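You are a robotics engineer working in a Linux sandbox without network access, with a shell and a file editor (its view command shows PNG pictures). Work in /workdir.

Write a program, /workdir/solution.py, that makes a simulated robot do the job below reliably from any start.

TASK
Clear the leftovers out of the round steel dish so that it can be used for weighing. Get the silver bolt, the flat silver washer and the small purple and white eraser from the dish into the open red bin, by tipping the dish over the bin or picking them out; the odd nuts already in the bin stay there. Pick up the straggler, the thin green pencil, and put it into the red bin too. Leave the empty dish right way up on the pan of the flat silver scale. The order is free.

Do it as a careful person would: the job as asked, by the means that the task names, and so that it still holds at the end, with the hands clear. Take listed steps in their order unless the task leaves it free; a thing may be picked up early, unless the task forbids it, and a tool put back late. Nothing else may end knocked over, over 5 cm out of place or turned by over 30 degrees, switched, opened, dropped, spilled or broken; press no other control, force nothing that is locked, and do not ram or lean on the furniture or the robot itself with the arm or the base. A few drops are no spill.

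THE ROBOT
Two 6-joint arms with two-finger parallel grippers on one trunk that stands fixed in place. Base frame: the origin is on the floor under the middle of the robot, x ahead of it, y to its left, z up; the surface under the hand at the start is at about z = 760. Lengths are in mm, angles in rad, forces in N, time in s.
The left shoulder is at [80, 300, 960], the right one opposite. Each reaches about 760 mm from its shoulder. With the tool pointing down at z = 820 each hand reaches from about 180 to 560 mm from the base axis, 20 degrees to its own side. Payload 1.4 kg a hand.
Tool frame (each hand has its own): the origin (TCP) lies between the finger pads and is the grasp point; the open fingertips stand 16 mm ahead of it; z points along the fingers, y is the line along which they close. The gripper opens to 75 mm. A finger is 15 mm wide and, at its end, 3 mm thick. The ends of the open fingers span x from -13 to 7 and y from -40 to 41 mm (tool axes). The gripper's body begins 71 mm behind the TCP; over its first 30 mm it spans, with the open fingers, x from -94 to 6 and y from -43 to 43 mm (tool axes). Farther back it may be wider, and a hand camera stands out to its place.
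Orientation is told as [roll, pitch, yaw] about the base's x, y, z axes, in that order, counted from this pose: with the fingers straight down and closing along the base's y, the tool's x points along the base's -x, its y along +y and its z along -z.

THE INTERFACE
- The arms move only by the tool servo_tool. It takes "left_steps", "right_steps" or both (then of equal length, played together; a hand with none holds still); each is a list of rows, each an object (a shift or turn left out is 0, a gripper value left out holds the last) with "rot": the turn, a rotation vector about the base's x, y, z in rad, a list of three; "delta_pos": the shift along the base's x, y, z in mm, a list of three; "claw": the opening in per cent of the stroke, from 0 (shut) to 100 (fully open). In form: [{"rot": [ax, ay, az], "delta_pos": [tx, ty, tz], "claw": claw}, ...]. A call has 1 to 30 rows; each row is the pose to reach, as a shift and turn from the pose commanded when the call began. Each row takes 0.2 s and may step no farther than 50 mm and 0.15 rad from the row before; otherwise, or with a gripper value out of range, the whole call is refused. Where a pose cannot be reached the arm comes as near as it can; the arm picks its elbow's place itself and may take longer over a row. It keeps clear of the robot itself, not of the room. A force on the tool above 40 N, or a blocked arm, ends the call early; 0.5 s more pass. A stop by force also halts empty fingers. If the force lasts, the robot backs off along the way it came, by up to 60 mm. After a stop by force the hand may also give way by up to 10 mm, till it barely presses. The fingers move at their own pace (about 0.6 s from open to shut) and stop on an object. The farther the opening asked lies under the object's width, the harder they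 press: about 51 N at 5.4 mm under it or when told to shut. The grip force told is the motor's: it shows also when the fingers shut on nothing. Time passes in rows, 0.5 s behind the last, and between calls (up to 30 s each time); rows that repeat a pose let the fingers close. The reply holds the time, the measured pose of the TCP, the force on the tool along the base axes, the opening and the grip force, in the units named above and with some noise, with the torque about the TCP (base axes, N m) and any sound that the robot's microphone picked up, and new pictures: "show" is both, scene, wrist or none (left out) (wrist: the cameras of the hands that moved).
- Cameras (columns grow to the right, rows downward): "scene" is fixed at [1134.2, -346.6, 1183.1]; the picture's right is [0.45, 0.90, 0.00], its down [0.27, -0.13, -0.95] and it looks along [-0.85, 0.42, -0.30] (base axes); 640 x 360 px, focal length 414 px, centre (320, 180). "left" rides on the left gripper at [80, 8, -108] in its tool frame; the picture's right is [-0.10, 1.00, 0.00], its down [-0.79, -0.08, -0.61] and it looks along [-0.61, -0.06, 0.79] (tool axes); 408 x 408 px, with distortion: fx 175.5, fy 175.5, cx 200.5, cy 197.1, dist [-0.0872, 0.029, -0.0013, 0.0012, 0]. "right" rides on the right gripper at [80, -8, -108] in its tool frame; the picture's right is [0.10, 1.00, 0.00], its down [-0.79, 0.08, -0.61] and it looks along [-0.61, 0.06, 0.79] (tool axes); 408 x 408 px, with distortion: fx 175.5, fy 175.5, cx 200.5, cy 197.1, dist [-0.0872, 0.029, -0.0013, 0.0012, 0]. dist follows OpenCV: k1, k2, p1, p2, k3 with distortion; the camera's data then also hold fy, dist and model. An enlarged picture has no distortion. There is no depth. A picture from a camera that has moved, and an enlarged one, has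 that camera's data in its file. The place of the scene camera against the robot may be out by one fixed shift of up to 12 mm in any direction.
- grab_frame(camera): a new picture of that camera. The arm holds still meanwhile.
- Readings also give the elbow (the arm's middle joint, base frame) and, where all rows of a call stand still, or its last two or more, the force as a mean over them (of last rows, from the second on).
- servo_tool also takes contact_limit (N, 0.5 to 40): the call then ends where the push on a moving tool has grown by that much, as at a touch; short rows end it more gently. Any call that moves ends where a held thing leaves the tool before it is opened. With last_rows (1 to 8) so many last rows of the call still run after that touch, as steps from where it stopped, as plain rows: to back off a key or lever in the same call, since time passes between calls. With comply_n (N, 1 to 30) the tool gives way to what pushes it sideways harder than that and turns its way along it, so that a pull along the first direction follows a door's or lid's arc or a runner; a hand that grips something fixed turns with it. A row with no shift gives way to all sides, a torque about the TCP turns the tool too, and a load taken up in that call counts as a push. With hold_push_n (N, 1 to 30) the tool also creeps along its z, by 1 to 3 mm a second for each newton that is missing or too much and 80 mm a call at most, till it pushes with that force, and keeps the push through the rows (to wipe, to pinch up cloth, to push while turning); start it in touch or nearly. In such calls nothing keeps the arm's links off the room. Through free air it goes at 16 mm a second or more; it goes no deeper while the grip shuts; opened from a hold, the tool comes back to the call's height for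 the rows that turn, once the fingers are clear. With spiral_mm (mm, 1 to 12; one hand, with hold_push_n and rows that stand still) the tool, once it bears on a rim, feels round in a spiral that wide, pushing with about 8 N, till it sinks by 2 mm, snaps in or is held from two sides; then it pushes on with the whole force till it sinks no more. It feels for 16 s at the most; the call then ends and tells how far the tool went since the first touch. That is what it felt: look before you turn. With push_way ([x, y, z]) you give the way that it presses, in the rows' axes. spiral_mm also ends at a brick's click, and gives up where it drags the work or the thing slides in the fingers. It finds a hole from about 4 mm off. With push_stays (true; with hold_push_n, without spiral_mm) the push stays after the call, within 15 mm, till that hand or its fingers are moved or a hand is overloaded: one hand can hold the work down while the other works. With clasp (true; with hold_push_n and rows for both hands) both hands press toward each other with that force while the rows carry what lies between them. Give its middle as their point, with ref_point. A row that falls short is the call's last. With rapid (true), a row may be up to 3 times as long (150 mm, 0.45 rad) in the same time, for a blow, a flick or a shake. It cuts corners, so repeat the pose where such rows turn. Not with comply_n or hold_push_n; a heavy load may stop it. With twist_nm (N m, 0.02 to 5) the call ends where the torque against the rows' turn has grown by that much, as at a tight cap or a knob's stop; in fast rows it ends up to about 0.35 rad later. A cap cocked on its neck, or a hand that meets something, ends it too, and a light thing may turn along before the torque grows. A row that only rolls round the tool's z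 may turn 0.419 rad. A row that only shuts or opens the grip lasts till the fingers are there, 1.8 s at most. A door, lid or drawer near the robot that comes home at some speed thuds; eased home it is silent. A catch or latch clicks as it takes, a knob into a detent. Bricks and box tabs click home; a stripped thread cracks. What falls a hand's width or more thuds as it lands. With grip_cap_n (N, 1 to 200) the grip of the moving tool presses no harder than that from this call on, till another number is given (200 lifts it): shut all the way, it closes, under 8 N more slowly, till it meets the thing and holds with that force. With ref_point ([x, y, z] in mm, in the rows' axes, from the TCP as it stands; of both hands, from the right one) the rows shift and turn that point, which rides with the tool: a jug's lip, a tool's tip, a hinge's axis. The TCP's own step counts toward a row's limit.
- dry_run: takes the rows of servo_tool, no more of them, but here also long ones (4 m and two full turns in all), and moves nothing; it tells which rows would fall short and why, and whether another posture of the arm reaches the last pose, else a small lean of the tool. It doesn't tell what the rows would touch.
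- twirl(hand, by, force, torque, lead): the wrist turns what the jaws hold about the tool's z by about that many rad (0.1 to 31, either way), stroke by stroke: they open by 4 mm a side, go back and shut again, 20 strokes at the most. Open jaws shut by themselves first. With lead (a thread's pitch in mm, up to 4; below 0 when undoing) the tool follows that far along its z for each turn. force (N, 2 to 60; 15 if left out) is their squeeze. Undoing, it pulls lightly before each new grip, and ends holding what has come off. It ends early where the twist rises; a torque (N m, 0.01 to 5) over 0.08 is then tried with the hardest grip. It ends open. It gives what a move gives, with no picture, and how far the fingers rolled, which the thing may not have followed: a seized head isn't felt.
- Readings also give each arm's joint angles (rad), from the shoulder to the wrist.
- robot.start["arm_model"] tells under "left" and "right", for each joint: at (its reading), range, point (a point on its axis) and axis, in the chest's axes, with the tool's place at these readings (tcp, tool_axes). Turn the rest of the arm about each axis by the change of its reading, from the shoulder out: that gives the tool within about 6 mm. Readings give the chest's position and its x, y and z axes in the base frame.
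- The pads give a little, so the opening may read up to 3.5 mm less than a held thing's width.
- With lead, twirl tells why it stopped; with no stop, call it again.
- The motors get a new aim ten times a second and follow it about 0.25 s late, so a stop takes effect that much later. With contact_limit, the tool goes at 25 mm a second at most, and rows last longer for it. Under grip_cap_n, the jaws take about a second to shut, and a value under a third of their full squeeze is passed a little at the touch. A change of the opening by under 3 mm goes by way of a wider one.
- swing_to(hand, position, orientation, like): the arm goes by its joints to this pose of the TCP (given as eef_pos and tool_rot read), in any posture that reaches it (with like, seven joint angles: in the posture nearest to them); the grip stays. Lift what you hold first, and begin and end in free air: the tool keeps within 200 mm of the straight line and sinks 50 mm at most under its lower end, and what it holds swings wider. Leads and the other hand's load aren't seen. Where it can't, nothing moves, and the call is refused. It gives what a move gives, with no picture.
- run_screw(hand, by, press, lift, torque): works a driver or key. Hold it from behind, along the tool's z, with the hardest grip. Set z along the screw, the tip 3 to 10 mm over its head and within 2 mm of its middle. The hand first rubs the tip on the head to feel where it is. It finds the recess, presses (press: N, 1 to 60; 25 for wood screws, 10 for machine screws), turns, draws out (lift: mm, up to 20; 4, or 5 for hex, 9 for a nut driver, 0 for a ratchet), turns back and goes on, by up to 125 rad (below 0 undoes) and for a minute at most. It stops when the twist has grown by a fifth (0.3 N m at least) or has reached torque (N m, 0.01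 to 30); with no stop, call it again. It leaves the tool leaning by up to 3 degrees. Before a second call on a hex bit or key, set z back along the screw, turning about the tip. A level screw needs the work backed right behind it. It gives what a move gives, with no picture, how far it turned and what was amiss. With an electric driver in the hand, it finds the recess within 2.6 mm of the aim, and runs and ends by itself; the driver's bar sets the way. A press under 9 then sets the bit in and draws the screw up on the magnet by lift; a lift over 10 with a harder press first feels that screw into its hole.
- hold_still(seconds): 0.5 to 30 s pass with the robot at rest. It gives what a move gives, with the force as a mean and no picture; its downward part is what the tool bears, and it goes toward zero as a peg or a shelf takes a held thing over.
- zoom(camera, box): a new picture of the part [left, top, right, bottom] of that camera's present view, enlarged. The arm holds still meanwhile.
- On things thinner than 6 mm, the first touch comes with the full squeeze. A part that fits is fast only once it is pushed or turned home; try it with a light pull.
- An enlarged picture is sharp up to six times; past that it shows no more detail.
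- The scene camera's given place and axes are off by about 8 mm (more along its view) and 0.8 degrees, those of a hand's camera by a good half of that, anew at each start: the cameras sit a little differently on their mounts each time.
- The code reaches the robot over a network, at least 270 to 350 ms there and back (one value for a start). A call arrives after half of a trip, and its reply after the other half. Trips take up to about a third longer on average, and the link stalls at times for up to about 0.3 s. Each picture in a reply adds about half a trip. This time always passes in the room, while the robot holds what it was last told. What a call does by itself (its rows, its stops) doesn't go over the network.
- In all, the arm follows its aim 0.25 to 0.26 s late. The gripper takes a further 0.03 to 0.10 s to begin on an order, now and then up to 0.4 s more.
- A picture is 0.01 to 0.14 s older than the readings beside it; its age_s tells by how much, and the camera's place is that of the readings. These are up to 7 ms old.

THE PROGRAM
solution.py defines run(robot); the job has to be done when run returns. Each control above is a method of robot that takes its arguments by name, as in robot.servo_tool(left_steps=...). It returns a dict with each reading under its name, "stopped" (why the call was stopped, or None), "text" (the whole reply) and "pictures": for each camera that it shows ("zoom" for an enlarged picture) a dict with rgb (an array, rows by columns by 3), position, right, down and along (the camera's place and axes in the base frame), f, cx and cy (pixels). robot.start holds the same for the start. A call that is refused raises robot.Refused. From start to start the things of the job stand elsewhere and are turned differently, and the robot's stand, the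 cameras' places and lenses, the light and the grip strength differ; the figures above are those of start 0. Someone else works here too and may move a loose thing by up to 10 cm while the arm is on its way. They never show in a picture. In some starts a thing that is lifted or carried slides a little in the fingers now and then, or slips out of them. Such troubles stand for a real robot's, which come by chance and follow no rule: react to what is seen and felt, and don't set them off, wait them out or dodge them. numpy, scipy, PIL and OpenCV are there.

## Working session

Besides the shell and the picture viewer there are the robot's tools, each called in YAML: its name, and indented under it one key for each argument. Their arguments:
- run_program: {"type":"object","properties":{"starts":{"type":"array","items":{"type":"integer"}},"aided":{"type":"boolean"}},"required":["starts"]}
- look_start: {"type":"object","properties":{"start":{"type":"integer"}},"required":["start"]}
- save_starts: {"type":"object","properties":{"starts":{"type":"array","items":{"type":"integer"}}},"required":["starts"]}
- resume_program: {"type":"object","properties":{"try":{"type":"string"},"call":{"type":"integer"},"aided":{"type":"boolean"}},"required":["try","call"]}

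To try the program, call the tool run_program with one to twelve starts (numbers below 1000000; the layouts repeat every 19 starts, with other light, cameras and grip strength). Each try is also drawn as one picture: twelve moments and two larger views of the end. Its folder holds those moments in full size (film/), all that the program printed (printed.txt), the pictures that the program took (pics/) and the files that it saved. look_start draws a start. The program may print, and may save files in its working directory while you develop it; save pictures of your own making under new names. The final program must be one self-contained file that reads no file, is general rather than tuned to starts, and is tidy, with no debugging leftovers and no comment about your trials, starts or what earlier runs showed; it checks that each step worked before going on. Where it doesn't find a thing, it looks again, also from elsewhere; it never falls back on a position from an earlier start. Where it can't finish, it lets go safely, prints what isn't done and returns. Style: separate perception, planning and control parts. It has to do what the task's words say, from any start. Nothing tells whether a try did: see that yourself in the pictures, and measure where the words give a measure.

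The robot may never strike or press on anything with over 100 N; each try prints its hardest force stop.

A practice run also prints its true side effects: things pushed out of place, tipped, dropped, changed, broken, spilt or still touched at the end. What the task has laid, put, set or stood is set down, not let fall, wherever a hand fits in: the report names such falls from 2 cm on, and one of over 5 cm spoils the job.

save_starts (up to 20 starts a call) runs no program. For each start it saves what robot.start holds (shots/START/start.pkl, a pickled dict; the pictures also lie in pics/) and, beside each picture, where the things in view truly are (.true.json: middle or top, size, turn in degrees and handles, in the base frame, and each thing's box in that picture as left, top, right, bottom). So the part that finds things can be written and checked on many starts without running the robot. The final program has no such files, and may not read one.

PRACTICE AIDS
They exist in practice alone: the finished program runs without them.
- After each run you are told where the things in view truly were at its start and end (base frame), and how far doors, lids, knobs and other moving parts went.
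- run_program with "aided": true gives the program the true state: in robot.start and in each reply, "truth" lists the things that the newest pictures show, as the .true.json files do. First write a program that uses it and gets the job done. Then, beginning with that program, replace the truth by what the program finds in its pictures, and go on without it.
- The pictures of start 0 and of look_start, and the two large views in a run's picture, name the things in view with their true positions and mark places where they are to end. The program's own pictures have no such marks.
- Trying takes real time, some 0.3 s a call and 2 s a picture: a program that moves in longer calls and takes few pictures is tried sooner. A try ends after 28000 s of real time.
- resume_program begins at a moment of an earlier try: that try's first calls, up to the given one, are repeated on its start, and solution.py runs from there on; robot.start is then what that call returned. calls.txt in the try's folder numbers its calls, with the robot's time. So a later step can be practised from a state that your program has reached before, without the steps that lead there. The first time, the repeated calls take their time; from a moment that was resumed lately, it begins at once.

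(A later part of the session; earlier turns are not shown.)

```bash
cd /workdir && cat src/s_job.py
```

```text
class Arms:
    """Gets the two hands about, clear of each other and of the things whose poses are known."""

    def __init__(self, link, things):
        self.hands = {side: Hand(link, side) for side in HANDS}
        self.things, self.tried_grasps, self.keep_upright = things, [], True

    def other(self, hand):
        return next(other for other in self.hands.values() if other is not hand)

    def planner(self, hand, among_arms=False):
        return Planner(hand.arm, self.things, self.other(hand).balls()[::3] if among_arms else None, self.tried_grasps)

    def carried(self, hand):
        """The balls of a hand's load, and the axis of the tool that has to stay up for it."""
        if hand.load is None:
            return None, None
        return hand.load.balls, inverse(hand.load.grip)[:3, 2] if hand.load.name == "dish" and self.keep_upright else None

    def travel(self, hand, goal, opening=None):
        """Moves through free air; where no way is found, it tries once more from higher up."""
        load, upright = self.carried(hand)
        for _ in range(2):
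            way = self.planner(hand, True).way(hand.tool, goal, max(hand.width, opening or 0), load, upright)
            if way is not None:
                hand.follow(way, opening)
                return
            self.rise(hand)
        raise Setback(f"no clear way for the {hand.side} hand")

    def rise(self, hand):
        hand.follow(self.planner(hand).way_out(hand.tool, hand.width, self.carried(hand)[0]), rows=5)

    def park(self, *hands):
        for hand in hands or self.hands.values():
            parking = self.planner(hand).parking()
            if gap(hand.tool, parking)[0] > 30:
                self.travel(hand, parking, STROKE)


# ======================================================================================
# The job
# ======================================================================================

class Lookout:
    """Keeps the poses of the standing things up to date, by taking the cameras to where they see them."""

    BENCH = ((-100, -500), (750, 720))
    GOOD = {"bin": 0.3, "dish": 0.68, "scale": 0.7, "pencil": 0.4, "part": 0.7}
    CLEAR = {"bin": 0.45, "scale": 0.8}
    DISTANCE = {"bin": 340.0, "dish": 250.0, "scale": 320.0, "pencil": 270.0, "part": 230.0}
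    MOST_SPECKS, STRAY_RANGE = 200, 230.0

    def __init__(self, link, arms, things):
        self.arms, self.things = arms, things
        self.eyes = Eyes(link, arms.hands)
        self.first_views = [self.eyes.view_of("scene", link.reading["pictures"]["scene"])]

    def is_over(self, name, frame):
        """Whether a pose lies within the footprint of the bin or the scale."""
        size = BIN_SIZE if name == "bin" else SCALE_SIZE
        return name in self.things and np.all(np.abs(inverse(self.things[name]) @ frame)[:2, 3] < size[:2] / 2)

    def is_on_open_bench(self, frame):
        return not self.is_over("bin", frame) and Obstacles(self.things).distance(frame[None, None, :3, 3], 0.0)[0] > 18

    def level_at(self, frame):
        """The height of what a thing at that place stands on."""
        return TABLE + SCALE_SIZE[2] * self.is_over("scale", frame)

    def levelled(self, name, frame):
        return flat_pose(*frame[:2, 3], TABLE if name in ("bin", "scale") else self.level_at(frame), yaw_of(frame))

    def survey(self):
        """Raises both hands, and finds the things roughly with the scene camera."""
        for hand in self.arms.hands.values():
            hand.slide(shifted(hand.tool, UP * max(TABLE + 245 - hand.tool[2, 3], 1)), 30)
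        self.arms.park()
        self.first_views.append(self.eyes.view("scene"))
        for name in ("bin", "dish", "scale", "pencil"):
            best = max((SHAPES[name].find(view, TABLE, *self.BENCH) for view in self.first_views), key=weight)
            trace(self, "spot", name, best, self.first_views[-1])
            if weight(best) > 0.8 * self.GOOD[name]:
                self.things[name] = flat_pose(*best.frame[:2, 3], TABLE, yaw_of(best.frame))

    def plan_view(self, hand, name, frame, near=None, earlier=(), farther=0.0):
        return self.arms.planner(hand).look(
            apply(frame, KEY_POINTS[name]), self.DISTANCE[name] + farther, self.eyes.hand_camera(hand), hand.balls_in_view(),
            hand.tool if near is None else near, *self.arms.carried(hand), earlier)

    def best_viewer(self, name):
        return max(self.arms.hands.values(), key=lambda hand: self.plan_view(hand, name, self.things[name])[0])

    def view_of(self, hand, name, frame, **how):
        """Takes a hand's camera to where it sees a thing at that pose well, and gives the view."""
        self.arms.park(self.arms.other(hand))
        merit, tool = self.plan_view(hand, name, frame, **how)
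        if not np.isfinite(merit):
            raise Setback(f"no view of the {name}")
        self.arms.travel(hand, tool, None if hand.load else STROKE)
        return self.eyes.view(hand.side)

    def spot(self, name, view, around, reach=130.0):
        """The sighting of a thing within reach of a pose, or None if the view does not show it clearly."""
        sighting = SHAPES[name].find(view, around[2, 3], around[:2, 3] - reach, around[:2, 3] + reach)
        trace(self, "spot", name, sighting, view)
        if weight(sighting) >= self.GOOD[name] and np.abs(sighting.frame - around)[:2, 3].max() < reach + 40:
            return sighting
        return None

    def leads(self, hand, name):
        """Where a thing may be: where it last was, where the scene camera sees it, where a search finds it."""
        if name in self.things:
            yield self.things[name]
        if hand.load is None:
            self.arms.park(hand)
        sighting = SHAPES[name].find(self.eyes.view("scene"), TABLE, *self.BENCH)
        if weight(sighting) > 0.6 * self.GOOD[name]:
            yield sighting.frame
        for searcher in self.arms.hands.values() if hand.load is None else ():
            for place in self.arms.planner(searcher).search_places():
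                sighting = self.spot(name, self.view_of(searcher, "scale", place, farther=40), place, 230)
                if sighting:
                    yield sighting.frame

    def inspect(self, hand, name, lead, near=None, earlier=()):
        """Looks at a place from up to three sides, until the thing shows well. Gives the view and the sighting, or None."""
        found, earlier = None, list(earlier)
        for tries in range(3):
            lead = self.levelled(name, lead)
            view = self.view_of(hand, name, lead, near=near, earlier=earlier)
            sighting = self.spot(name, view, shifted(lead, UP * self.eyes.sag(hand)))
            earlier.append(view.camera.place)
            if sighting:
                if sighting.weight > self.CLEAR.get(name, np.inf):
                    self.eyes.learn_pose(hand, sighting, lead[2, 3])
                    trace(self, "tilt", hand.side, np.degrees(hand.arm.tilt), self.eyes.sag(hand))
                found, lead = (view, sighting), sighting.frame
                self.things[name] = lead
            if (sighting and sighting.seen > 0.7) or (found is None and tries == 1):
                break
        return found

    def locate(self, hand, name, **how):
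        """Finds a thing with a hand's camera. Gives the view and the sighting."""
        for lead in self.leads(hand, name):
            found = self.inspect(hand, name, lead, **how)
            if found:
                return found
        raise Setback(f"the {name} was not found")

    def track(self, hand, name):
        """Corrects the pose of a thing that lies under the hand, and gives the shift."""
        view, before = self.eyes.view(hand.side), self.things[name]
        sighting, close = self.spot(name, view, before), SHAPES[name].near(view, before)
        trace(self, "spot", name, close, view)
        if weight(close) > max(0.9 * self.GOOD[name], weight(sighting) - 0.1):
            sighting = close
        if sighting is None:
            raise Setback(f"the {name} is not under the hand")
        yaw = 0.0 if name == "dish" else wrap(2 * (yaw_of(sighting.frame) - yaw_of(before))) / 2
        now = self.things[name] = flat_pose(*sighting.frame[:3, 3], yaw_of(before) + yaw)
        if np.linalg.norm((now - before)[:2, 3]) > 40 or abs(yaw) > 0.2:
            raise Setback(f"the {name} has moved")
        return now @ inverse(before)

    def confirm(self, hand, name):
        """Looks past the load at the bin or the scale, and tells whether it shows where it is thought to be."""
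        view, before = self.eyes.view(hand.side), self.things[name]
        sighting = SHAPES[name].near(view, before)
        trace(self, "spot", name, sighting, view)
        if sighting is None or sighting.support < self.GOOD[name] or sighting.seen < 0.3:
            return False
        distance, angle = gap(sighting.frame, before)
        trace(self, "confirm", name, distance, angle)
        if distance > 35 or angle > 0.15:
            return False
        if sighting.weight > self.CLEAR[name] and sighting.seen > 0.65:
            self.things[name] = sighting.frame
        return True

    def check_load(self, hand):
        """Makes sure that the load is still held, and takes note of how the dish hangs."""
        load = hand.load
        trace(self, "hold", load.name, hand.width)
        if hand.lost_load:
            raise Setback(f"the {load.name} slipped out")
        if load.name == "dish":
            grip, support = SHAPES["dish"].fit_held(self.eyes.view(hand.side, False), load.grip)
            trace(self, "held", support, load.grip, grip)
            if support > 0.6:
                load.grip = grip

    def dish_contents(self, hand, earlier=()):
        """The view, and the points where it shows something on the floor of the standing dish."""
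        view, sighting = self.locate(hand, "dish", earlier=earlier)
        contents = SHAPES["dish"].contents(view, sighting.seeming(view))
        trace(self, "contents", len(contents))
        return view, apply(inverse(view.misread(-sighting.tilt[:2])), contents)

    def dish_off_pan(self, hand):
        """How far the dish stands from the middle of the pan, both seen in one view; infinite if it does not show there."""
        earlier = []
        for _ in range(3):
            view, scale = self.locate(hand, "scale", earlier=earlier)
            dish = self.spot("dish", view, scale.frame @ pose(SCALE_PAN))
            if dish:
                self.things["dish"] = dish.frame
                rim = apply(dish.seeming(view), [UP * DISH_HEIGHT])[0]
                eye, rim = apply(inverse(scale.seeming(view)), [view.camera.place, rim]) - SCALE_PAN - UP * DISH_HEIGHT
                return np.linalg.norm(eye + (rim - eye) * eye[2] / (eye[2] - rim[2]))
            earlier.append(view.camera.place)
        return np.inf

    def shows_in_dish(self, hand):
        """Whether something shows in the dish from three sides; what the steel mirrors changes with the side."""
        earlier = []
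        for _ in range(3):
            view, contents = self.dish_contents(hand, earlier)
            if len(contents) <= self.MOST_SPECKS:
                return False
            earlier.append(view.camera.place)
        return True

    def shows_in_bin(self, hand, name):
        """Whether the pencil's green or the eraser's purple shows in the bin, seen from up to three sides."""
        earlier = []
        for _ in range(3):
            view, sighting = self.locate(hand, "bin", earlier=earlier)
            count = SHAPES["bin"].shows_inside(view, sighting.seeming(view), view.green > 0.085 if name == "pencil" else view.purple)
            trace(self, "in bin", name, count)
            if count >= 15:
                return True
            earlier.append(view.camera.place)
        return False

    def find_stray(self, hand, dish_spot):
        """Whether a part lies where the dish has stood, or has turned up near its way to the bin; takes note of its pose."""
        self.things.pop("part", None)
        self.arms.park()
        way = np.linspace(dish_spot, self.things["bin"][:3, 3], 6)
        solids = [apply(self.things[name], KEY_POINTS[name]) for name in ("bin", "scale", "dish") if name in self.things]
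        leads = newcomers(self.first_views[-1], self.eyes.view("scene"), solids)
        leads = [lead for lead in leads if np.linalg.norm(way - lead, axis=1).min() < self.STRAY_RANGE]
        trace(self, "leads", np.array(leads))
        for lead in [dish_spot] + leads[:3]:
            place = flat_pose(*lead[:2], TABLE, 0)
            sighting = self.spot("part", self.view_of(hand, "part", place), shifted(place, UP * self.eyes.sag(hand)))
            if sighting and self.is_on_open_bench(sighting.frame):
                self.things["part"] = sighting.frame
                return True
        return False


class Handler:
    """Picks things up, sets them down, and tips the dish."""

    HIGHEST_TOUCH = {"dish": 15.0, "pencil": 28.0, "part": 28.0}
    LEAST_RIM_HELD = 11.0

    def __init__(self, arms, lookout, things):
        self.arms, self.lookout, self.things = arms, lookout, things

    def pick(self, hand, name, tool, grip):
        """Comes down on a grasp in stages, aims anew at each, then grips the thing and lifts it."""
        self.arms.tried_grasps.append(tool)
        self.arms.travel(hand, hover_over(tool, Planner.HOVERS[0]), OPENINGS[name])
        for height in Planner.HOVERS:
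            for _ in range(3):
                hand.settle(hover_over(tool, height), 4.0)
                before, tool = tool, self.lookout.track(hand, name) @ tool
                if hand.arm.slack(hand.arm.inverse(tool)) < 0.02:
                    raise Setback(f"the {name} lies farther off than it seemed")
                if gap(before, tool)[0] < height / 6:
                    break
        if name == "dish":
            hand.settle(hover_over(tool, 34), 3.0)
            hand.slide(hover_over(tool, 8), 8)
        else:
            hand.slide(hover_over(tool, 22), 12)
            hand.settle(shifted(tool, UP * 18))
        self.pinch(hand, name, tool)
        if name == "pencil":
            grip = self.pencil_grip(hand)
        hand.load, hand.bearing = Load(name, grip, self.things.pop(name), hand.tool), True
        hand.slide(shifted(tool, UP * LIFT), 12)
        self.check_grip(hand)

    def pinch(self, hand, name, tool):
        """Sinks until the fingers touch, and shuts them. On the bench they keep touching, to grip as deep as they can."""
        met = hand.touch_down(tool)
        trace(self, "down", name, tool)
        if met is None or met > self.HIGHEST_TOUCH[name]:
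            raise Setback(f"the fingers did not come down beside the {name}")
        if name == "dish":
            hand.ease()
        hand.set_opening(0)
        trace(self, "shut", name, hand.width)
        if not GRIP_WIDTHS[name][0] < hand.width < GRIP_WIDTHS[name][1]:
            hand.release(OPENINGS[name])
            raise Setback(f"the fingers missed the {name}")

    def check_grip(self, hand):
        """Makes sure that the load is held well enough to go on; a dish that has slid to its brim is gripped anew."""
        self.lookout.check_load(hand)
        if hand.load.name == "dish" and apply(hand.load.grip, [(0, 0, FINGERTIP)])[0, 2] > DISH_HEIGHT - self.LEAST_RIM_HELD:
            raise Setback("the dish has slid in the fingers")

    def pencil_grip(self, hand):
        """How the pencil lies between the fingers that have just shut on it."""
        tips, pencil = apply(hand.tool, [(0, 0, FINGERTIP)])[0], self.things["pencil"]
        sighting = self.lookout.spot("pencil", self.lookout.eyes.view(hand.side), shifted(pencil, UP * (tips[2] - pencil[2, 3])))
        across = hand.tool[:3, 1]
        along = unit(np.cross(across, UP))
        middle = tips + along * np.clip(((sighting.frame if sighting else pencil)[:3, 3] - tips) @ along, -65, 65)
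        return inverse(pose(middle, np.column_stack([along, across, np.cross(along, across)]))) @ hand.tool

    def set_down(self, hand, frames_now, ground=None):
        """Sets the load down at one of the poses that frames_now gives; ground names the thing to set it on."""
        def plan(near=None):
            merit, tool = self.arms.planner(hand).place(hand.load.name, hand.load.grip, frames_now(), near)
            trace(self, "place", merit)
            if not np.isfinite(merit):
                raise Setback(f"the {hand.side} hand cannot set the {hand.load.name} down there")
            return tool

        tool = plan()
        for _ in range(4):
            self.arms.travel(hand, shifted(tool, UP * 45))
            self.lookout.check_load(hand)
            if ground and not self.lookout.confirm(hand, ground):
                self.lookout.locate(hand, ground)
                ground = None
            tool = plan(tool)
            distance, angle = gap(hand.tool, shifted(tool, UP * 45))
            if distance < 40 and angle < 0.35:
                break
        else:
            raise Setback(f"the place for the {hand.load.name} keeps changing")
        hand.slide(shifted(tool, UP * 25))
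        hand.settle(shifted(tool, UP * np.clip(hand.tool[2, 3] - tool[2, 3], 10, 25)), 3.0)
        self.let_down(hand, tool)
        hand.slide(hover_over(hand.tool, 55), 12)

    def let_down(self, hand, tool, opening=None, deepest=40.0):
        """Lowers the load until it stands, and lets go of it."""
        met = hand.touch_down(tool, deepest)
        trace(self, "met", met)
        if met is None:
            raise Setback(f"the {hand.load.name} met no ground")
        name, frame = hand.load.name, hand.tool @ inverse(hand.load.grip)
        self.things[name] = self.lookout.levelled(name, frame)
        hand.release(opening or OPENINGS[name])

    def lay_in_bin(self, hand):
        """Lowers the load to the bottom of the bin and leaves it there."""
        name = hand.load.name
        for located in (False, True):
            bin_frame = self.things["bin"]
            _, low, over = self.arms.planner(hand).into_bin(name, hand.load.grip)
            trace(self, "into bin", _)
            if low is None:
                raise Setback("the hand does not fit into the bin")
            self.arms.travel(hand, over)
            hand.settle(over, 12.0)
            if self.lookout.confirm(hand, "bin") or located:
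                break
            self.lookout.locate(hand, "bin", near=over)
        low, over = self.things["bin"] @ inverse(bin_frame) @ np.array([low, over])
        self.lookout.check_load(hand)
        hand.follow(blend(over, shifted(low, UP * 40), 18))
        hand.slide(shifted(low, UP * 24), 8)
        self.let_down(hand, low, OPENINGS_IN_BIN[name])
        hand.follow(blend(hand.tool, over, 12), rows=7)

    def line_up_pour(self, hand):
        """Brings the held dish to the start of a pour that suits how it hangs and where the bin shows; gives that pour."""
        located = False
        for _ in range(5):
            grip, bin_frame = hand.load.grip, self.things["bin"]
            _, path = self.arms.planner(hand).pour(grip)
            trace(self, "pour", _)
            if path is None:
                raise Setback("no way to tip the dish over the bin")
            self.arms.travel(hand, path[0])
            hand.settle(path[0], 4.0)
            self.check_grip(hand)
            if not self.lookout.confirm(hand, "bin") and not located:
                located = self.lookout.locate(hand, "bin")
            elif gap(grip, hand.load.grip)[1] < 0.12 and gap(bin_frame, self.things["bin"])[0] < 15:
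                return path
        raise Setback("the dish does not come to rest over the bin")

    def pour(self, hand):
        """Tips the held dish past upright over the bin and rights it; once more if nothing is heard to land."""
        thuds = hand.link.thuds
        for _ in range(2):
            path = self.line_up_pour(hand)
            hand.follow(path, rows=8)
            hand.follow(path[-1:].repeat(4, axis=0))
            trace(self, "poured")
            hand.follow(path[::-2], rows=12)
            self.lookout.check_load(hand)
            if hand.link.thuds > thuds:
                break

    def put_back(self, hand):
        """Sets the load down where it came from, if need be just as it was taken."""
        load = hand.load
        frames = all_round(load.origin[:3, 3]) if load.name == "dish" else load.origin[None]
        if np.isfinite(self.arms.planner(hand).place(load.name, load.grip, frames)[0]):
            self.set_down(hand, lambda: frames)
            return
        self.arms.travel(hand, shifted(load.taken_at, UP * LIFT))
        hand.slide(shifted(load.taken_at, UP * 30))
        self.let_down(hand, shifted(load.taken_at, UP * 15), deepest=60.0)
        self.arms.rise(hand)

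    def make_safe(self, hand):
        """Leaves the hand empty and in free air."""
        if hand.lost_load:
            self.things[hand.load.name] = self.lookout.levelled(hand.load.name, hand.tool @ inverse(hand.load.grip))
            hand.load = None
        if hand.load is None and hand.width < 20:
            hand.release(OPENINGS["dish"])
        if hand.tool[2, 3] < TABLE + 140:
            self.arms.rise(hand)
        if hand.load is not None:
            self.put_back(hand)

    def let_go(self):
        """The last resort: lowers what a hand still holds straight down until it stands."""
        for hand in self.arms.hands.values():
            if hand.load is not None and not hand.lost_load:
                self.let_down(hand, hand.tool, deepest=hand.tool[2, 3] - TABLE + 20)
                self.arms.rise(hand)


class Job:
    """Works through the goals; after a setback it makes the hands safe and goes on from what it sees."""

    MOST_SETBACKS = 8
    EASY, FAIR = -1.2, -1.5
    MOST_OFF_PAN = 25.0

    def __init__(self, robot):
        self.link, self.things = Link(robot), {}
        self.arms = Arms(self.link, self.things)
        self.lookout = Lookout(self.link, self.arms, self.things)
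        self.handler = Handler(self.arms, self.lookout, self.things)
        self.left = self.arms.hands["left"]
        self.emptied = self.placed = self.pencil_laid = self.upset = False
        self.free_spot, self.pours, self.placings = None, 0, 0

    def pan(self):
        return apply(self.things["scale"], SCALE_PAN[None])[0]

    # ---- taking things ----

    def plan_grasp(self, hand, name, spot, for_bin=False):
        """Looks at a thing, and plans the grasp for what is to be done with it."""
        if name == "dish":
            _, contents = self.lookout.dish_contents(hand)
        else:
            contents = ()
            self.lookout.locate(hand, name)
        plan = self.arms.planner(hand).grasp(name, spot, for_bin, contents)
        trace(self, "plan", hand.side, name, plan[0])
        return plan

    def take(self, hand, name, plan):
        _, tool, grip = plan
        if tool is None:
            raise Setback(f"the {name} is out of the {hand.side} hand's reach")
        if name == "dish" and self.lookout.level_at(self.things[name]) == TABLE:
            self.free_spot = self.things[name][:3, 3]
        self.placed &= name != "dish"
        self.handler.pick(hand, name, tool, grip)

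    def take_for(self, name, spot_now):
        """Whichever hand can best set a thing down at a spot takes it; gives that hand."""
        hand = max(self.arms.hands.values(), key=lambda hand: self.arms.planner(hand).grasp(name, spot_now())[0])
        self.lookout.locate(hand, "scale")
        self.take(hand, name, self.plan_grasp(hand, name, spot_now()))
        return hand

    def bring_closer(self, name):
        """Moves a thing to where the dish has stood; only the left hand reaches the bin, and it reaches there too."""
        self.handler.set_down(self.take_for(name, lambda: self.free_spot), lambda: all_round(self.free_spot))

    def is_far(self, name):
        return self.free_spot is not None and np.linalg.norm((self.things[name][:3, 3] - self.free_spot)[:2]) > 60

    # ---- the pencil ----

    def move_pencil(self, only_if_easy):
        """A pencil that lies awkwardly waits until the dish has made room for laying it closer."""
        self.lookout.locate(self.left, "bin")
        plan = self.plan_grasp(self.left, "pencil", None, True)
        if self.lookout.is_over("bin", self.things["pencil"]):
            self.pencil_laid = True
        elif plan[0] >= self.EASY or not only_if_easy:
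            if plan[0] < self.FAIR and self.placed and self.is_far("pencil"):
                self.bring_closer("pencil")
                plan = self.plan_grasp(self.left, "pencil", None, True)
            self.take(self.left, "pencil", plan)
            self.handler.lay_in_bin(self.left)
            self.pencil_laid = True

    def settle_pencil(self, only_if_easy=False):
        """Does what is left to do with the pencil, and checks that it shows in the bin."""
        if not self.pencil_laid:
            self.move_pencil(only_if_easy)
        if self.pencil_laid and not self.lookout.shows_in_bin(self.left, "pencil"):
            self.pencil_laid = False
            raise Setback("the pencil does not show in the bin")

    # ---- the dish ----

    def empty_dish(self):
        self.lookout.locate(self.left, "bin")
        if "scale" not in self.things or not self.lookout.inspect(self.left, "scale", self.things["scale"]):
            self.lookout.locate(self.arms.hands["right"], "scale")
        self.arms.keep_upright = True
        if self.placed:
            self.bring_closer("dish")
        self.take(self.left, "dish", self.plan_grasp(self.left, "dish", self.pan(), True))
        self.handler.pour(self.left)
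        self.emptied, self.arms.keep_upright, self.pours = True, False, self.pours + 1

    def move_dish(self):
        """The hand that has poured goes on to the scale; if that is too far, the other one takes over on the table."""
        if not self.emptied:
            self.empty_dish()
            if self.arms.planner(self.left).place("dish", self.left.load.grip, all_round(self.pan()))[0] < self.EASY:
                self.handler.set_down(self.left, lambda: all_round(self.free_spot))
        if not self.placed:
            hand = self.left if self.left.load else self.take_for("dish", self.pan)
            self.handler.set_down(hand, lambda: all_round(self.pan()), "scale")
            self.placed, self.placings = True, self.placings + 1

    def settle_dish(self):
        """Does what is left to do with the dish, and checks that it stands on the pan with nothing in it."""
        self.move_dish()
        hand = self.lookout.best_viewer("scale")
        off_pan, leftovers = self.lookout.dish_off_pan(hand), self.lookout.shows_in_dish(hand)
        trace(self, "off pan", off_pan)
        if off_pan > self.MOST_OFF_PAN + 8 * (self.placings > 1):
            self.placed = False
            raise Setback("the dish is not on the middle of the pan")
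        if leftovers:
            self.emptied = self.pours > 2
            raise Setback("something still shows in the dish")

    # ---- the whole ----

    def gather_strays(self):
        """Puts parts that have got onto the bench into the bin."""
        for _ in range(4):
            if self.free_spot is None or not self.lookout.find_stray(self.left, self.free_spot):
                return
            self.take(self.left, "part", self.arms.planner(self.left).grasp("part", None, True))
            self.handler.lay_in_bin(self.left)
        raise Setback("a part still lies on the bench")

    def check_bin(self):
        if not self.lookout.shows_in_bin(self.left, "eraser"):
            print("not done: the eraser does not show in the bin")

    def attempt(self, goal, *arguments):
        """Tries for a goal until it is reached or has failed too often; tells whether it was reached."""
        for _ in range(self.MOST_SETBACKS):
            try:
                for hand in self.arms.hands.values() if self.upset else ():
                    self.handler.make_safe(hand)
                self.upset = False
                goal(*arguments)
                return True
            except Setback as setback:
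                print(f"setback: {setback}")
                trace(self, "SETBACK", setback)
                self.upset = True
        return False

    def do(self):
        self.attempt(self.lookout.survey)
        pencil_done = self.attempt(self.settle_pencil, True) and self.pencil_laid
        dish_done = self.attempt(self.settle_dish)
        if not pencil_done:
            pencil_done = self.attempt(self.settle_pencil)
            dish_done = self.attempt(self.settle_dish)
        if not self.attempt(self.gather_strays):
            print("not done: a part lies on the bench")
        self.attempt(self.check_bin)
        if not self.attempt(self.arms.park):
            self.upset = False
            self.attempt(self.handler.let_go)
        if not pencil_done:
            print("not done: the pencil is not in the bin")
        if not dish_done:
            print("not done: the dish is not empty" if self.placed else "not done: the dish is not on the scale")


def run(robot):
    Job(robot).do()
```

```bash
cd /workdir && cat src/r_control.py src/c_things.py && cat t48.py binv.py && ls runs | tail -30
```

```text
# ======================================================================================
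# Control
# ======================================================================================

class Setback(Exception):
    """A step did not work out; the job goes on from what is seen next."""


class Link:
    """The way to the robot; keeps the latest readings, and counts the thuds that were heard."""

    def __init__(self, robot):
        self.robot, self.reading, self.thuds = robot, robot.start, 0

    def call(self, control, **arguments):
        try:
            reply = getattr(self.robot, control)(**arguments)
        except self.robot.Refused as refusal:
            raise Setback(f"{control} was refused: {refusal}") from refusal
        self.reading = {**self.reading, **reply}
        self.thuds += str(reply.get("heard")).count("thud")
        return self.reading


class Load:
    """A held thing: its name, the tool's pose in its frame, and where it and the tool were when it was taken."""

    def __init__(self, name, grip, origin, taken_at):
        self.name, self.grip, self.origin, self.taken_at = name, grip, origin, taken_at

    @property
    def balls(self):
        return moved_balls(inverse(self.grip), THING_BALLS[self.name])


class Hand:
    """Moves one soft arm. Its aim leads the wanted pose by the joints' friction and the load's sag.

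    In free air the aim is reckoned anew from the readings after each call, so that what is left
    of the error is made good by the next one. While the tool touches something, it is carried on.
    """

    FRICTION = np.radians([0.15, 0.45, 0.28, 0.2, 0.28, 0.22])
    STIFFNESS = np.array([80.0, 80.0, 80.0, 10.0, 10.0, 10.0]) * 1000
    MOST_ROWS = 30

    def __init__(self, link, side):
        self.link, self.side = link, side
        self.arm = Arm(link.reading["arm_model"][side], np.array(link.reading["chest position"]))
        self.aim, self.wanted, self.drift = self.reading, self.angles, np.zeros(6)
        self.load, self.bearing, self.touching = None, False, False

    @property
    def reading(self):
        axes = Rotation.from_euler("xyz", self.link.reading[self.side + "_tool_rot"]).as_matrix() @ TOOL_DOWN
        return pose(self.link.reading[self.side + "_eef_pos"], axes)

    @property
    def tool(self):
        return self.arm.true_pose(self.reading)

    @property
    def angles(self):
        return self.arm.inverse(self.tool)

    @property
    def width(self):
        return self.link.reading[self.side + "_grip_width"]

    @property
    def lost_load(self):
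        return self.load is not None and self.width < GRIP_WIDTHS[self.load.name][0]

    def balls_in_view(self, with_load=True):
        """Balls, in the tool frame, for all that hides a part of this hand's own picture."""
        load = [self.load.balls] if self.load and with_load else []
        return np.vstack([finger_balls(self.width), PALM_BALLS, *load])

    def balls(self):
        """Balls, in the base frame, that fill the forearm, the hand and its load."""
        shape = np.vstack([self.balls_in_view(), CAMERA_BALLS])
        return np.vstack([moved_balls(self.tool, shape), np.column_stack(self.arm.link_balls(self.angles))])

    def aim_for(self, q):
        lead = self.FRICTION * self.drift
        if self.load and self.bearing:
            weight, centre = THING_WEIGHTS[self.load.name], inverse(self.load.grip)[None, :3, 3]
            heights = apply(self.arm.forward(q + 1e-4 * np.eye(7, 6)), centre)[:, 0, 2]
            lead = lead * (1 + 0.18 * weight) + weight * (heights[:6] - heights[6]) / 1e-4 / self.STIFFNESS
        return self.arm.reading_for(self.arm.forward(np.clip(q + lead, self.arm.limits[:, 0] + 0.01, self.arm.limits[:, 1] - 0.01)))

    def play(self, aims, opening):
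        """Sends aims to the robot, in as few calls as its limits allow."""
        aims = np.vstack([blend(a, b, 45, 0.14) for a, b in zip([self.aim] + aims[:-1], aims)])
        for first in range(0, len(aims), self.MOST_ROWS):
            part = aims[first:first + self.MOST_ROWS]
            rows = [{"delta_pos": (aim[:3, 3] - self.aim[:3, 3]).tolist(),
                     "rot": turn_vector(aim[:3, :3] @ self.aim[:3, :3].T).tolist()} for aim in part]
            if opening is not None:
                rows = [{**row, "claw": 100 * opening / STROKE} for row in rows]
            stopped = self.link.call("servo_tool", **{self.side + "_steps": rows})["stopped"]
            self.aim = part[-1]
            if stopped or self.lost_load:
                self.bearing &= not self.lost_load
                self.aim, self.touching = self.aim_for(self.angles), False
                raise Setback(f"the {self.load.name} slipped out" if self.lost_load else f"the {self.side} arm was {stopped}")

    def follow(self, tools, opening=None, touching=False, rows=24):
        """Moves along tool poses, and corrects the aim after so many rows each time."""
        for part in np.array_split(self.arm.inverse(np.asarray(tools)), -(-len(tools) // rows)):
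            aims, before = [], self.wanted if self.touching else self.angles
            for q in part:
                self.drift, before = np.clip(self.drift + (q - before) / 0.004, -1, 1), q
                aims.append(self.aim_for(q))
            self.play(aims + aims[-1:], opening)
            self.wanted, self.touching = part[-1], touching
            if not touching:
                self.aim = self.aim_for(self.angles)
                distance, angle = gap(self.tool, self.arm.forward(self.wanted))
                if distance > 35 or angle > 0.2:
                    raise Setback(f"the {self.side} arm fell short")

    def slide(self, goal, step=15.0, **how):
        """Moves straight to a pose."""
        self.follow(blend(self.tool, goal, step), **how)

    def settle(self, goal, within=2.0):
        for _ in range(3):
            if gap(self.tool, goal)[0] > within:
                self.slide(goal)

    def set_opening(self, opening):
        self.play([self.aim] * 5, opening)

    def touch_down(self, goal, deepest=40.0):
        """Sinks until the tool lags behind; gives how far over goal it met something, or None."""
        for depth in np.arange(10.0, deepest + 1, 10.0):
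            start = self.arm.forward(self.wanted) if self.touching else self.tool
            self.follow(blend(start, shifted(goal, -UP * depth), 5.0), touching=True)
            if self.tool[2, 3] - (goal[2, 3] - depth) > 6.0:
                return self.tool[2, 3] - goal[2, 3]
        return None

    def ease(self):
        """Stops pressing: aims at where the tool is, and leaves a load's weight to what it stands on."""
        self.bearing = False
        self.drift = np.zeros(6)
        self.wanted = self.angles
        self.follow([self.tool] * 2, touching=True)

    def release(self, opening):
        self.ease()
        self.load = None
        self.set_opening(opening)


# ======================================================================================
# What the things and the hand are like
# ======================================================================================
# A thing's frame stands at the middle of its underside, with z up. The bin's low front and
# the scale's display face their frames' -y. A part is the bolt, the washer or the eraser once it
# has got onto the bench; it lies along its frame's x, and so does the pencil.

TABLE = 760.0
DISH_RADIUS, DISH_HEIGHT, DISH_FLOOR = 74.0, 42.0, 13.0
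DISH_FLARE = np.radians(18)
DISH_WALL = np.array([-np.sin(DISH_FLARE), 0, -np.cos(DISH_FLARE)])
BIN_SIZE = np.array([150.0, 235.0, 125.0])
BIN_FRONT, BIN_WALL, BIN_TAPER = 66.0, 6.0, 4.0
SCALE_SIZE = np.array([170.0, 220.0, 18.0])
SCALE_PAN = np.array([0.0, 18.0, 18.0])
PENCIL_RADIUS = 4.0
FINGERTIP, STROKE = 16.0, 75.0


def ring(radius, height, count):
    return radius * heading(np.arange(count) * 2 * np.pi / count) + UP * height


def balls(points, radius):
    return np.column_stack([points, np.full(len(points), float(radius))])


def ball_row(a, b, count, radius):
    return balls(np.linspace(a, b, count), radius)


def finger_balls(opening):
    """Balls (x, y, z, radius) that fill both fingers, in the tool frame."""
    rows = []
    for z, back, radius, count in ((13, -7, 3, 3), (4, -15, 3.5, 4), (-6, -23, 4.5, 4), (-17, -31, 6, 4),
                                   (-30, -40, 8.5, 4), (-46, -55, 12, 4), (-60, -80, 13, 6)):
        for side in (-1, 1):
            y = side * (opening / 2 + radius)
            rows.append(ball_row((7 - radius, y, z), (back, y, z), count, radius))
    return np.vstack(rows)


PALM_BALLS = np.vstack(
    [ball_row((-4, y, -73), (-84, y, -73), 6, 12) for y in (-36, 36)]
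    + [ball_row((x, -18, -73), (x, 18, -73), 3, 12) for x in (-4, -84)]
    + [ball_row((-44, 0, -105), (-44, 0, -165), 3, 33), balls([(-80, 0, -100)], 18)])
CAMERA_BALLS = np.vstack([ball_row((0, 0, -125), (70, 0, -120), 6, 12), balls([(88, -7, -118), (88, 7, -118)], 18)])
BODY_BALLS = np.vstack([PALM_BALLS, CAMERA_BALLS])
THING_BALLS = {
    "dish": np.vstack([balls(ring(70, 38, 32), 5), balls(ring(58, 20, 20), 9), balls(ring(46, 7, 12), 7), balls(ring(22, 9, 5), 9)]),
    "pencil": ball_row((-82, 0, 4), (82, 0, 4), 22, PENCIL_RADIUS), "part": ball_row((-24, 0, 9), (24, 0, 9), 5, 9)}
THING_WEIGHTS = {"dish": 3.0, "pencil": 0.05, "part": 0.2}


def moved_balls(frame, shape):
    return np.column_stack([apply(frame, shape[:, :3]), shape[:, 3]])


OPENINGS, LIFT = {"dish": 26.0, "pencil": 28.0, "part": 54.0}, 70.0
OPENINGS_IN_BIN = {"pencil": 22.0, "part": 44.0}
GRIP_WIDTHS = {"dish": (1.0, 9.0), "pencil": (3.0, 11.0), "part": (3.0, 38.0)}
KEY_POINTS = {
    "dish": ring(DISH_RADIUS + 15, 30, 16), "pencil": np.vstack([np.linspace((-105, y, 4), (105, y, 4), 8) for y in (-15, 15)]),
    "part": ring(70, 5, 12), "bin": np.column_stack(grid((-85, 0, 85), (-125, 0, 125), (10, 125))),
    "scale": np.column_stack(grid((-100, -50, 0, 50, 100), (-125, -60, 0, 60, 125), (18,)))}
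from t43 import *
for run in sys.argv[1:]:
    T={}
    for _,_,r in L(run): T.update({t['name']:t for t in r.get('truth',[])})
    B=fr(T['parts bin']); o={k:apply(inverse(B),[T[k]['centre']])[0].round().astype(int).tolist() for k in('bolt','eraser','washer','pencil')}
    print(run,o,all(abs(x)<70 and abs(y)<113 and z<40 for x,y,z in o.values()))
"""binv.py RUN x y yaw [RUN x y yaw ...]: top views of the bin floor from the saved pictures"""
from lib import *
from vv import *
import json,os
def binviews(run,x,y,yaw,most=7):
    B=flat_pose(x,y,760,np.radians(yaw)); out=[]
    for f in sorted(glob.glob(f'runs/{run}/pics/*_left.png')):
        j=json.load(open(f[:-3]+'json')); rgb=cv2.imread(f)[:,:,::-1].copy(); j['rgb']=rgb
        if 'f' not in j: j['f']=j.get('fx')
        cam=Camera.of(j); e=apply(inverse(B),cam.place[None])[0]
        if abs(e[0])>170 or abs(e[1])>260: continue
        X,Y=np.meshgrid(np.arange(-95,95,1.),np.arange(135,-135,-1.)); P=apply(B,np.stack([X,Y,X*0+8],-1))
        px=cam.project(P)
        if cam.sees(px).mean()<.8 or px[135,95,1]>215: continue
        im=np.clip(sample(rgb,px).astype(float)*1.4,0,255).astype(np.uint8); cv2.putText(im,f'{run[-3:]}:{os.path.basename(f)[:3]}',(2,12),0,.45,(255,255,0)); out.append(im)
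    return out
if __name__=='__main__':
    a=sys.argv[1:]; rows=[binviews(a[i],*map(float,a[i+1:i+4])) for i in range(0,len(a),4)]
    n=min(8,max(map(len,rows))); ims=[]
    for r in rows: r=[r[i] for i in np.unique(np.linspace(0,len(r)-1,n).round().astype(int))]; ims+=r+[r[0]*0]*(n-len(r))
    sheet(ims,n,'v/a.png')
012_start42
012_start43
012_start44
012_start45
012_start46
013_start47
013_start48
013_start49
013_start51
014_start57
014_start58
014_start66
015_start43
015_start50
015_start52
015_start54
015_start55
015_start59
015_start62
015_start65
016_start100
016_start101
016_start102
016_start103
016_start104
016_start105
016_start106
016_start107
016_start108
016_start109
```

```bash
cd /workdir && cat src/d_view.py src/f_eyes.py && cat lib.py dbg.py
```

```text
# ======================================================================================
# Perception
# ======================================================================================

class Camera:
    """A pinhole camera with lens distortion; frame has x right, y down and z along the view."""

    def __init__(self, frame, focal, centre, size, distortion=None):
        self.frame, self.focal, self.centre, self.size, self.distortion = frame, focal, centre, size, distortion

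    @classmethod
    def of(cls, picture):
        axes = Rotation.from_matrix(np.column_stack([picture[k] for k in ("right", "down", "along")])).as_matrix()
        return cls(pose(picture["position"], axes), np.array([picture["f"], picture.get("fy", picture["f"])]),
                   np.array([picture["cx"], picture["cy"]]) - 0.5, np.array(picture["rgb"].shape[1::-1]), picture.get("dist"))

    def at(self, frame):
        return Camera(frame, self.focal, self.centre, self.size, self.distortion)

    @property
    def place(self):
        return self.frame[:3, 3]

    def bend(self, flat):
        if self.distortion is None:
            return flat
        k1, k2, p1, p2, k3 = self.distortion
        x, y = flat[..., 0], flat[..., 1]
        r2 = np.minimum(x * x + y * y, 6.0)
        gain = 1 + r2 * (k1 + r2 * (k2 + r2 * k3))
        return np.stack([x * gain + 2 * p1 * x * y + p2 * (r2 + 2 * x * x), y * gain + p1 * (r2 + 2 * y * y) + 2 * p2 * x * y], -1)

    def project(self, points):
        """Pixels of points; those behind the camera land far outside the picture."""
        local = (points - self.place) @ self.frame[:3, :3]
        pixels = self.bend(local[..., :2] / np.maximum(local[..., 2:], 1.0)) * self.focal + self.centre
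        return np.where(local[..., 2:] > 1.0, np.clip(pixels, -9000, 9000), -9000.0)

    def rays(self, pixels):
        bent = (np.asarray(pixels, float) - self.centre) / self.focal
        flat = bent.copy()
        for _ in range(10):
            flat += bent - self.bend(flat)
        return unit(np.concatenate([flat, np.ones_like(flat[..., :1])], axis=-1) @ self.frame[:3, :3].T)

    def on_level(self, pixels, height):
        """Where the pixels' rays meet a level plane."""
        rays = self.rays(pixels)
        return self.place + rays * ((height - self.place[2]) / np.minimum(rays[..., 2:], -0.02))

    def sees(self, pixels, border=0):
        return np.all((pixels >= border) & (pixels <= self.size - 1 - border), axis=-1)


def sample(image, pixels):
    """The image's values at pixels of any shape; 0 outside."""
    flat = np.asarray(pixels, np.float32).reshape(-1, 2)
    padded = np.pad(flat, ((0, -len(flat) % 1024), (0, 0))).reshape(-1, 1024, 2)
    values = cv2.remap(image, padded, None, cv2.INTER_LINEAR)
    return values.reshape((-1,) + image.shape[2:])[:len(flat)].reshape(np.shape(pixels)[:-1] + image.shape[2:])


def free_mask(camera, solid_balls):
    """1 at the pixels where none of the balls is in the way, else 0."""
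    hidden = np.zeros(camera.size[::-1], np.uint8)
    around = heading(np.arange(10) * np.pi / 5) @ camera.frame[:3, :3].T
    for *centre, radius in solid_balls:
        if (centre - camera.place) @ camera.frame[:3, 2] > radius + 8:
            outline = camera.project(centre + (radius + 3) * around)
            cv2.fillConvexPoly(hidden, cv2.convexHull(outline.astype(np.int32)), 1)
    return 1.0 - cv2.dilate(hidden, np.ones((5, 5), np.uint8)).astype(np.float32)


def doubled(vectors):
    """Plane vectors with their angles doubled, so that opposite ones become the same."""
    x, y = vectors[..., 0], vectors[..., 1]
    return np.stack([x * x - y * y, 2 * x * y], axis=-1)


def edge_directions(image, contrast):
    """The doubled normals of the image's edges; they are 1 long where an edge is clear."""
    slope = np.dstack([cv2.Sobel(image, cv2.CV_32F, 1, 0), cv2.Sobel(image, cv2.CV_32F, 0, 1)]) / 8
    return doubled(slope) / (np.sum(slope ** 2, axis=-1, keepdims=True) + contrast ** 2)


class View:
    """A picture with its camera, its colours made neutral and the robot's own parts masked out.

    doubts tell by how much the camera's tilt and height, and so the things' sizes, may be off; tool is the hand that carries it.
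    """

    def __init__(self, picture, camera, robot_balls, doubts, tool=None):
        self.camera, self.tool = camera, tool
        self.pivot = camera.place if tool is None else tool[:3, 3]
        self.tilt_doubt, self.height_doubt, self.size_doubt = doubts
        self.free = free_mask(camera, robot_balls)
        rgb = cv2.GaussianBlur(picture["rgb"].astype(np.float32), (0, 0), 0.7)
        top, low = rgb.max(axis=2), rgb.min(axis=2)
        plain = (top > 70) & (top < 245) & (top - low < 0.25 * top)
        if plain.sum() > 500:
            rgb *= 1 / np.median(rgb[plain] / rgb[plain].mean(axis=1, keepdims=True), axis=0)
        r, g, b = np.moveaxis(rgb, -1, 0)
        self.rgb, self.grey = rgb, np.log(rgb.mean(axis=2) + 30)
        self.red = np.clip(((r - np.maximum(g, b)) / (r + 12) - 0.12) / 0.2, 0, 1) * (g - b < 0.3 * (r - b))
        self.red = self.red.astype(np.float32)
        self.green, self.tint = (g - np.maximum(r, b)) / (g + 15), (g - (r + b) / 2) / (g + 15)
        self.purple = ((np.minimum(b - g, 2.5 * (r - g)) / (b + 15) > 0.2) & (b > r)).astype(np.float32)
        self.edges = edge_directions(self.grey, 0.02) * self.free[..., None]
        self.fields = {}

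    def open_at(self, pixels):
        return sample(self.free, pixels) > 0.99

    def values(self, image, points):
        """The image's values at those of the points that are in sight."""
        pixels = self.camera.project(points)
        return sample(image, pixels)[self.open_at(pixels)]

    def edge_field(self, blur):
        """The edge directions, smoothed, less those of their wider surroundings."""
        if blur not in self.fields:
            self.fields[blur] = cv2.GaussianBlur(self.edges, (0, 0), blur) - 0.7 * cv2.GaussianBlur(self.edges, (0, 0), 3 * blur + 3)
        return self.fields[blur]

    def edge_map(self, height, low, high, cell):
        """The edge directions on a level plane, seen from above."""
        x, y = np.meshgrid(np.arange(low[0], high[0], cell), np.arange(low[1], high[1], cell))
        pixels = self.camera.project(np.stack([x, y, np.full_like(x, height)], axis=-1))
        usable = cv2.erode(self.open_at(pixels).astype(np.uint8), np.ones((5, 5), np.uint8))
        return edge_directions(cv2.GaussianBlur(sample(self.grey, pixels), (0, 0), 0.6), 0.025) * usable[..., None]

    def misread(self, tilt):
        """The shift of a thing's seeming pose when the camera is tilted against its reading (about x and y)."""
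        spin = turn(tilt @ np.eye(3)[:2])
        return pose(self.pivot - spin @ self.pivot, spin)


class Outline:
    """Points on a thing's edges, with the edges' directions, in the thing's frame."""

    def __init__(self, lines, step):
        pieces = [(a + share * (b - a), unit(b - a), number)
                  for number, line in enumerate(lines) for a, b in zip(np.array(line[:-1], float), np.array(line[1:], float))
                  for count in [max(1, round(np.linalg.norm(b - a) / step))] for share in (np.arange(count) + 0.5) / count]
        self.points, self.along, self.line = (np.array(part) for part in zip(*pieces))

    def seen_by(self, camera, frame, which=slice(None)):
        """The points' pixels and the edges' normals there."""
        pixels = camera.project(apply(frame, self.points[which]))
        along = unit(camera.project(apply(frame, self.points[which] + self.along[which])) - pixels)
        return pixels, np.stack([along[..., 1], -along[..., 0]], axis=-1)


def loop(points):
    return np.vstack([points, points[:1]])


def falling_edges(image, pixels, normals, reach):
    """How far along each normal the image falls off best, and how clearly (0 to 1)."""
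    steps = np.arange(-reach - 1.0, reach + 1.01, 0.5)
    along = normals[:, ::-1] * (1, -1)
    spots = pixels[:, None, None] + steps[:, None, None] * normals[:, None, None] + np.arange(-2, 3)[:, None] * along[:, None, None]
    profile = sample(image, spots).mean(axis=2)
    slope, steps = np.maximum(profile[:, :-4] - profile[:, 4:], 0) / 2, steps[2:-2]
    peak = np.pad((slope[:, 1:-1] >= slope[:, :-2]) & (slope[:, 1:-1] >= slope[:, 2:]), ((0, 0), (1, 1)))
    clarity = peak * slope / (slope + 0.1)
    best = np.argmax(clarity * np.exp(-0.5 * (steps / reach) ** 2), axis=1)
    return steps[best], clarity[np.arange(len(best)), best]


class Eyes:
    """Turns the robot's pictures into views, and learns how far the hands and their cameras are from their readings."""

    SCENE_DOUBTS, FIRST_DOUBTS, LATER_DOUBTS = (0.014, 10.0, 0.025), (0.055, 12.0, 0.06), (0.035, 9.0, 0.05)

    def __init__(self, link, hands):
        self.link, self.hands = link, hands
        self.mount_errors, self.sags, self.given = {side: [] for side in HANDS}, {}, {}
        for side, hand in hands.items():
            picture = link.reading["pictures"][side]
            camera = Camera.of(picture)
            self.given[side] = camera.at(inverse(hand.reading) @ camera.frame)
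            self.learn_mount(hand, picture)

    def learn_mount(self, hand, picture):
        error = mount_error(picture, hand.reading) if hand.width > STROKE - 1 else None
        if error is not None:
            self.mount_errors[hand.side].append(error)

    def mount_shift(self, hand):
        return np.median(self.mount_errors[hand.side] or [np.zeros(3)], axis=0)

    def learn_pose(self, hand, sighting, level):
        """Corrects the hand's tilt and height by a clear sighting of a thing that stands on a known level."""
        share = 0.5 if hand.side in self.sags else 0.9
        hand.arm.tilt = hand.arm.tilt + share * sighting.tilt @ hand.arm.swung(hand.tool)
        self.sags[hand.side] = (1 - share) * self.sag(hand) + share * (sighting.frame[2, 3] - level)

    def sag(self, hand):
        """How much lower than it reads a hand truly is; things seem that much higher to it."""
        return self.sags.get(hand.side, 0.0)

    def hand_camera(self, hand):
        """A hand's camera in its tool frame."""
        return self.given[hand.side].at(shifted(self.given[hand.side].frame, self.mount_shift(hand)))

    def view_of(self, name, picture, with_load=True):
        hand, camera = self.hands.get(name), Camera.of(picture)
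        solids = [other.balls() for other in self.hands.values() if other is not hand]
        if hand is None:
            return View(picture, camera, np.vstack(solids), self.SCENE_DOUBTS)
        solids.append(moved_balls(hand.tool, hand.balls_in_view(with_load)))
        camera = camera.at(hand.tool @ shifted(inverse(hand.reading) @ camera.frame, self.mount_shift(hand)))
        return View(picture, camera, np.vstack(solids), self.LATER_DOUBTS if name in self.sags else self.FIRST_DOUBTS, hand.tool)

    def view(self, name, with_load=True):
        """A new view from the camera of that name."""
        picture = self.link.call("grab_frame", camera=name)["pictures"][name]
        if name in self.hands:
            self.learn_mount(self.hands[name], picture)
        return self.view_of(name, picture, with_load)
import glob
from scipy.optimize import least_squares
for _f in sorted(glob.glob('/workdir/src/[a-y]_*.py')):
    exec(compile(open(_f).read(), _f, 'exec'))
from lib import *
from vv import *
import t4
np.set_printoptions(precision=2,suppress=True,linewidth=200)
NAMES={'dish':'steel parts dish','bin':'parts bin','scale':'kitchen scale','pencil':'pencil'}
def V(run): return pickle.load(open(f'/workdir/runs/{run}/views.pkl','rb'))
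def pic(l,n): 
    ps=l[n][2]['pictures']; k=list(ps)[0]; return k,ps[k]
def rp(r,h): return pose(r[h+'_eef_pos'],Rotation.from_euler('xyz',r[h+'_tool_rot']).as_matrix()@TOOL_DOWN)
def shot(run,n,rows=300):
    l=L(run); c,p=pic(l,n); im=p['rgb'].copy()
    for m,name,cf,sg in V(run):
        if m==n and sg:
            f=sg[0]
            if c in HANDS:
                piv=rp(l[n][2],c)[:3,3]; sp=turn(-sg[3]); f=pose(piv-sp@piv,sp)@f
            t4.draw(im,Camera.of(p).at(cf),{name:f})
    im=im[:rows]; cv2.putText(im,f'{run[-7:]}:{n}',(3,12),0,.45,(255,255,0)); return im
def show(items,cols=4,name='v/a.png',rows=260): sheet([shot(r,n,rows) for r,n in items],cols,name)
```

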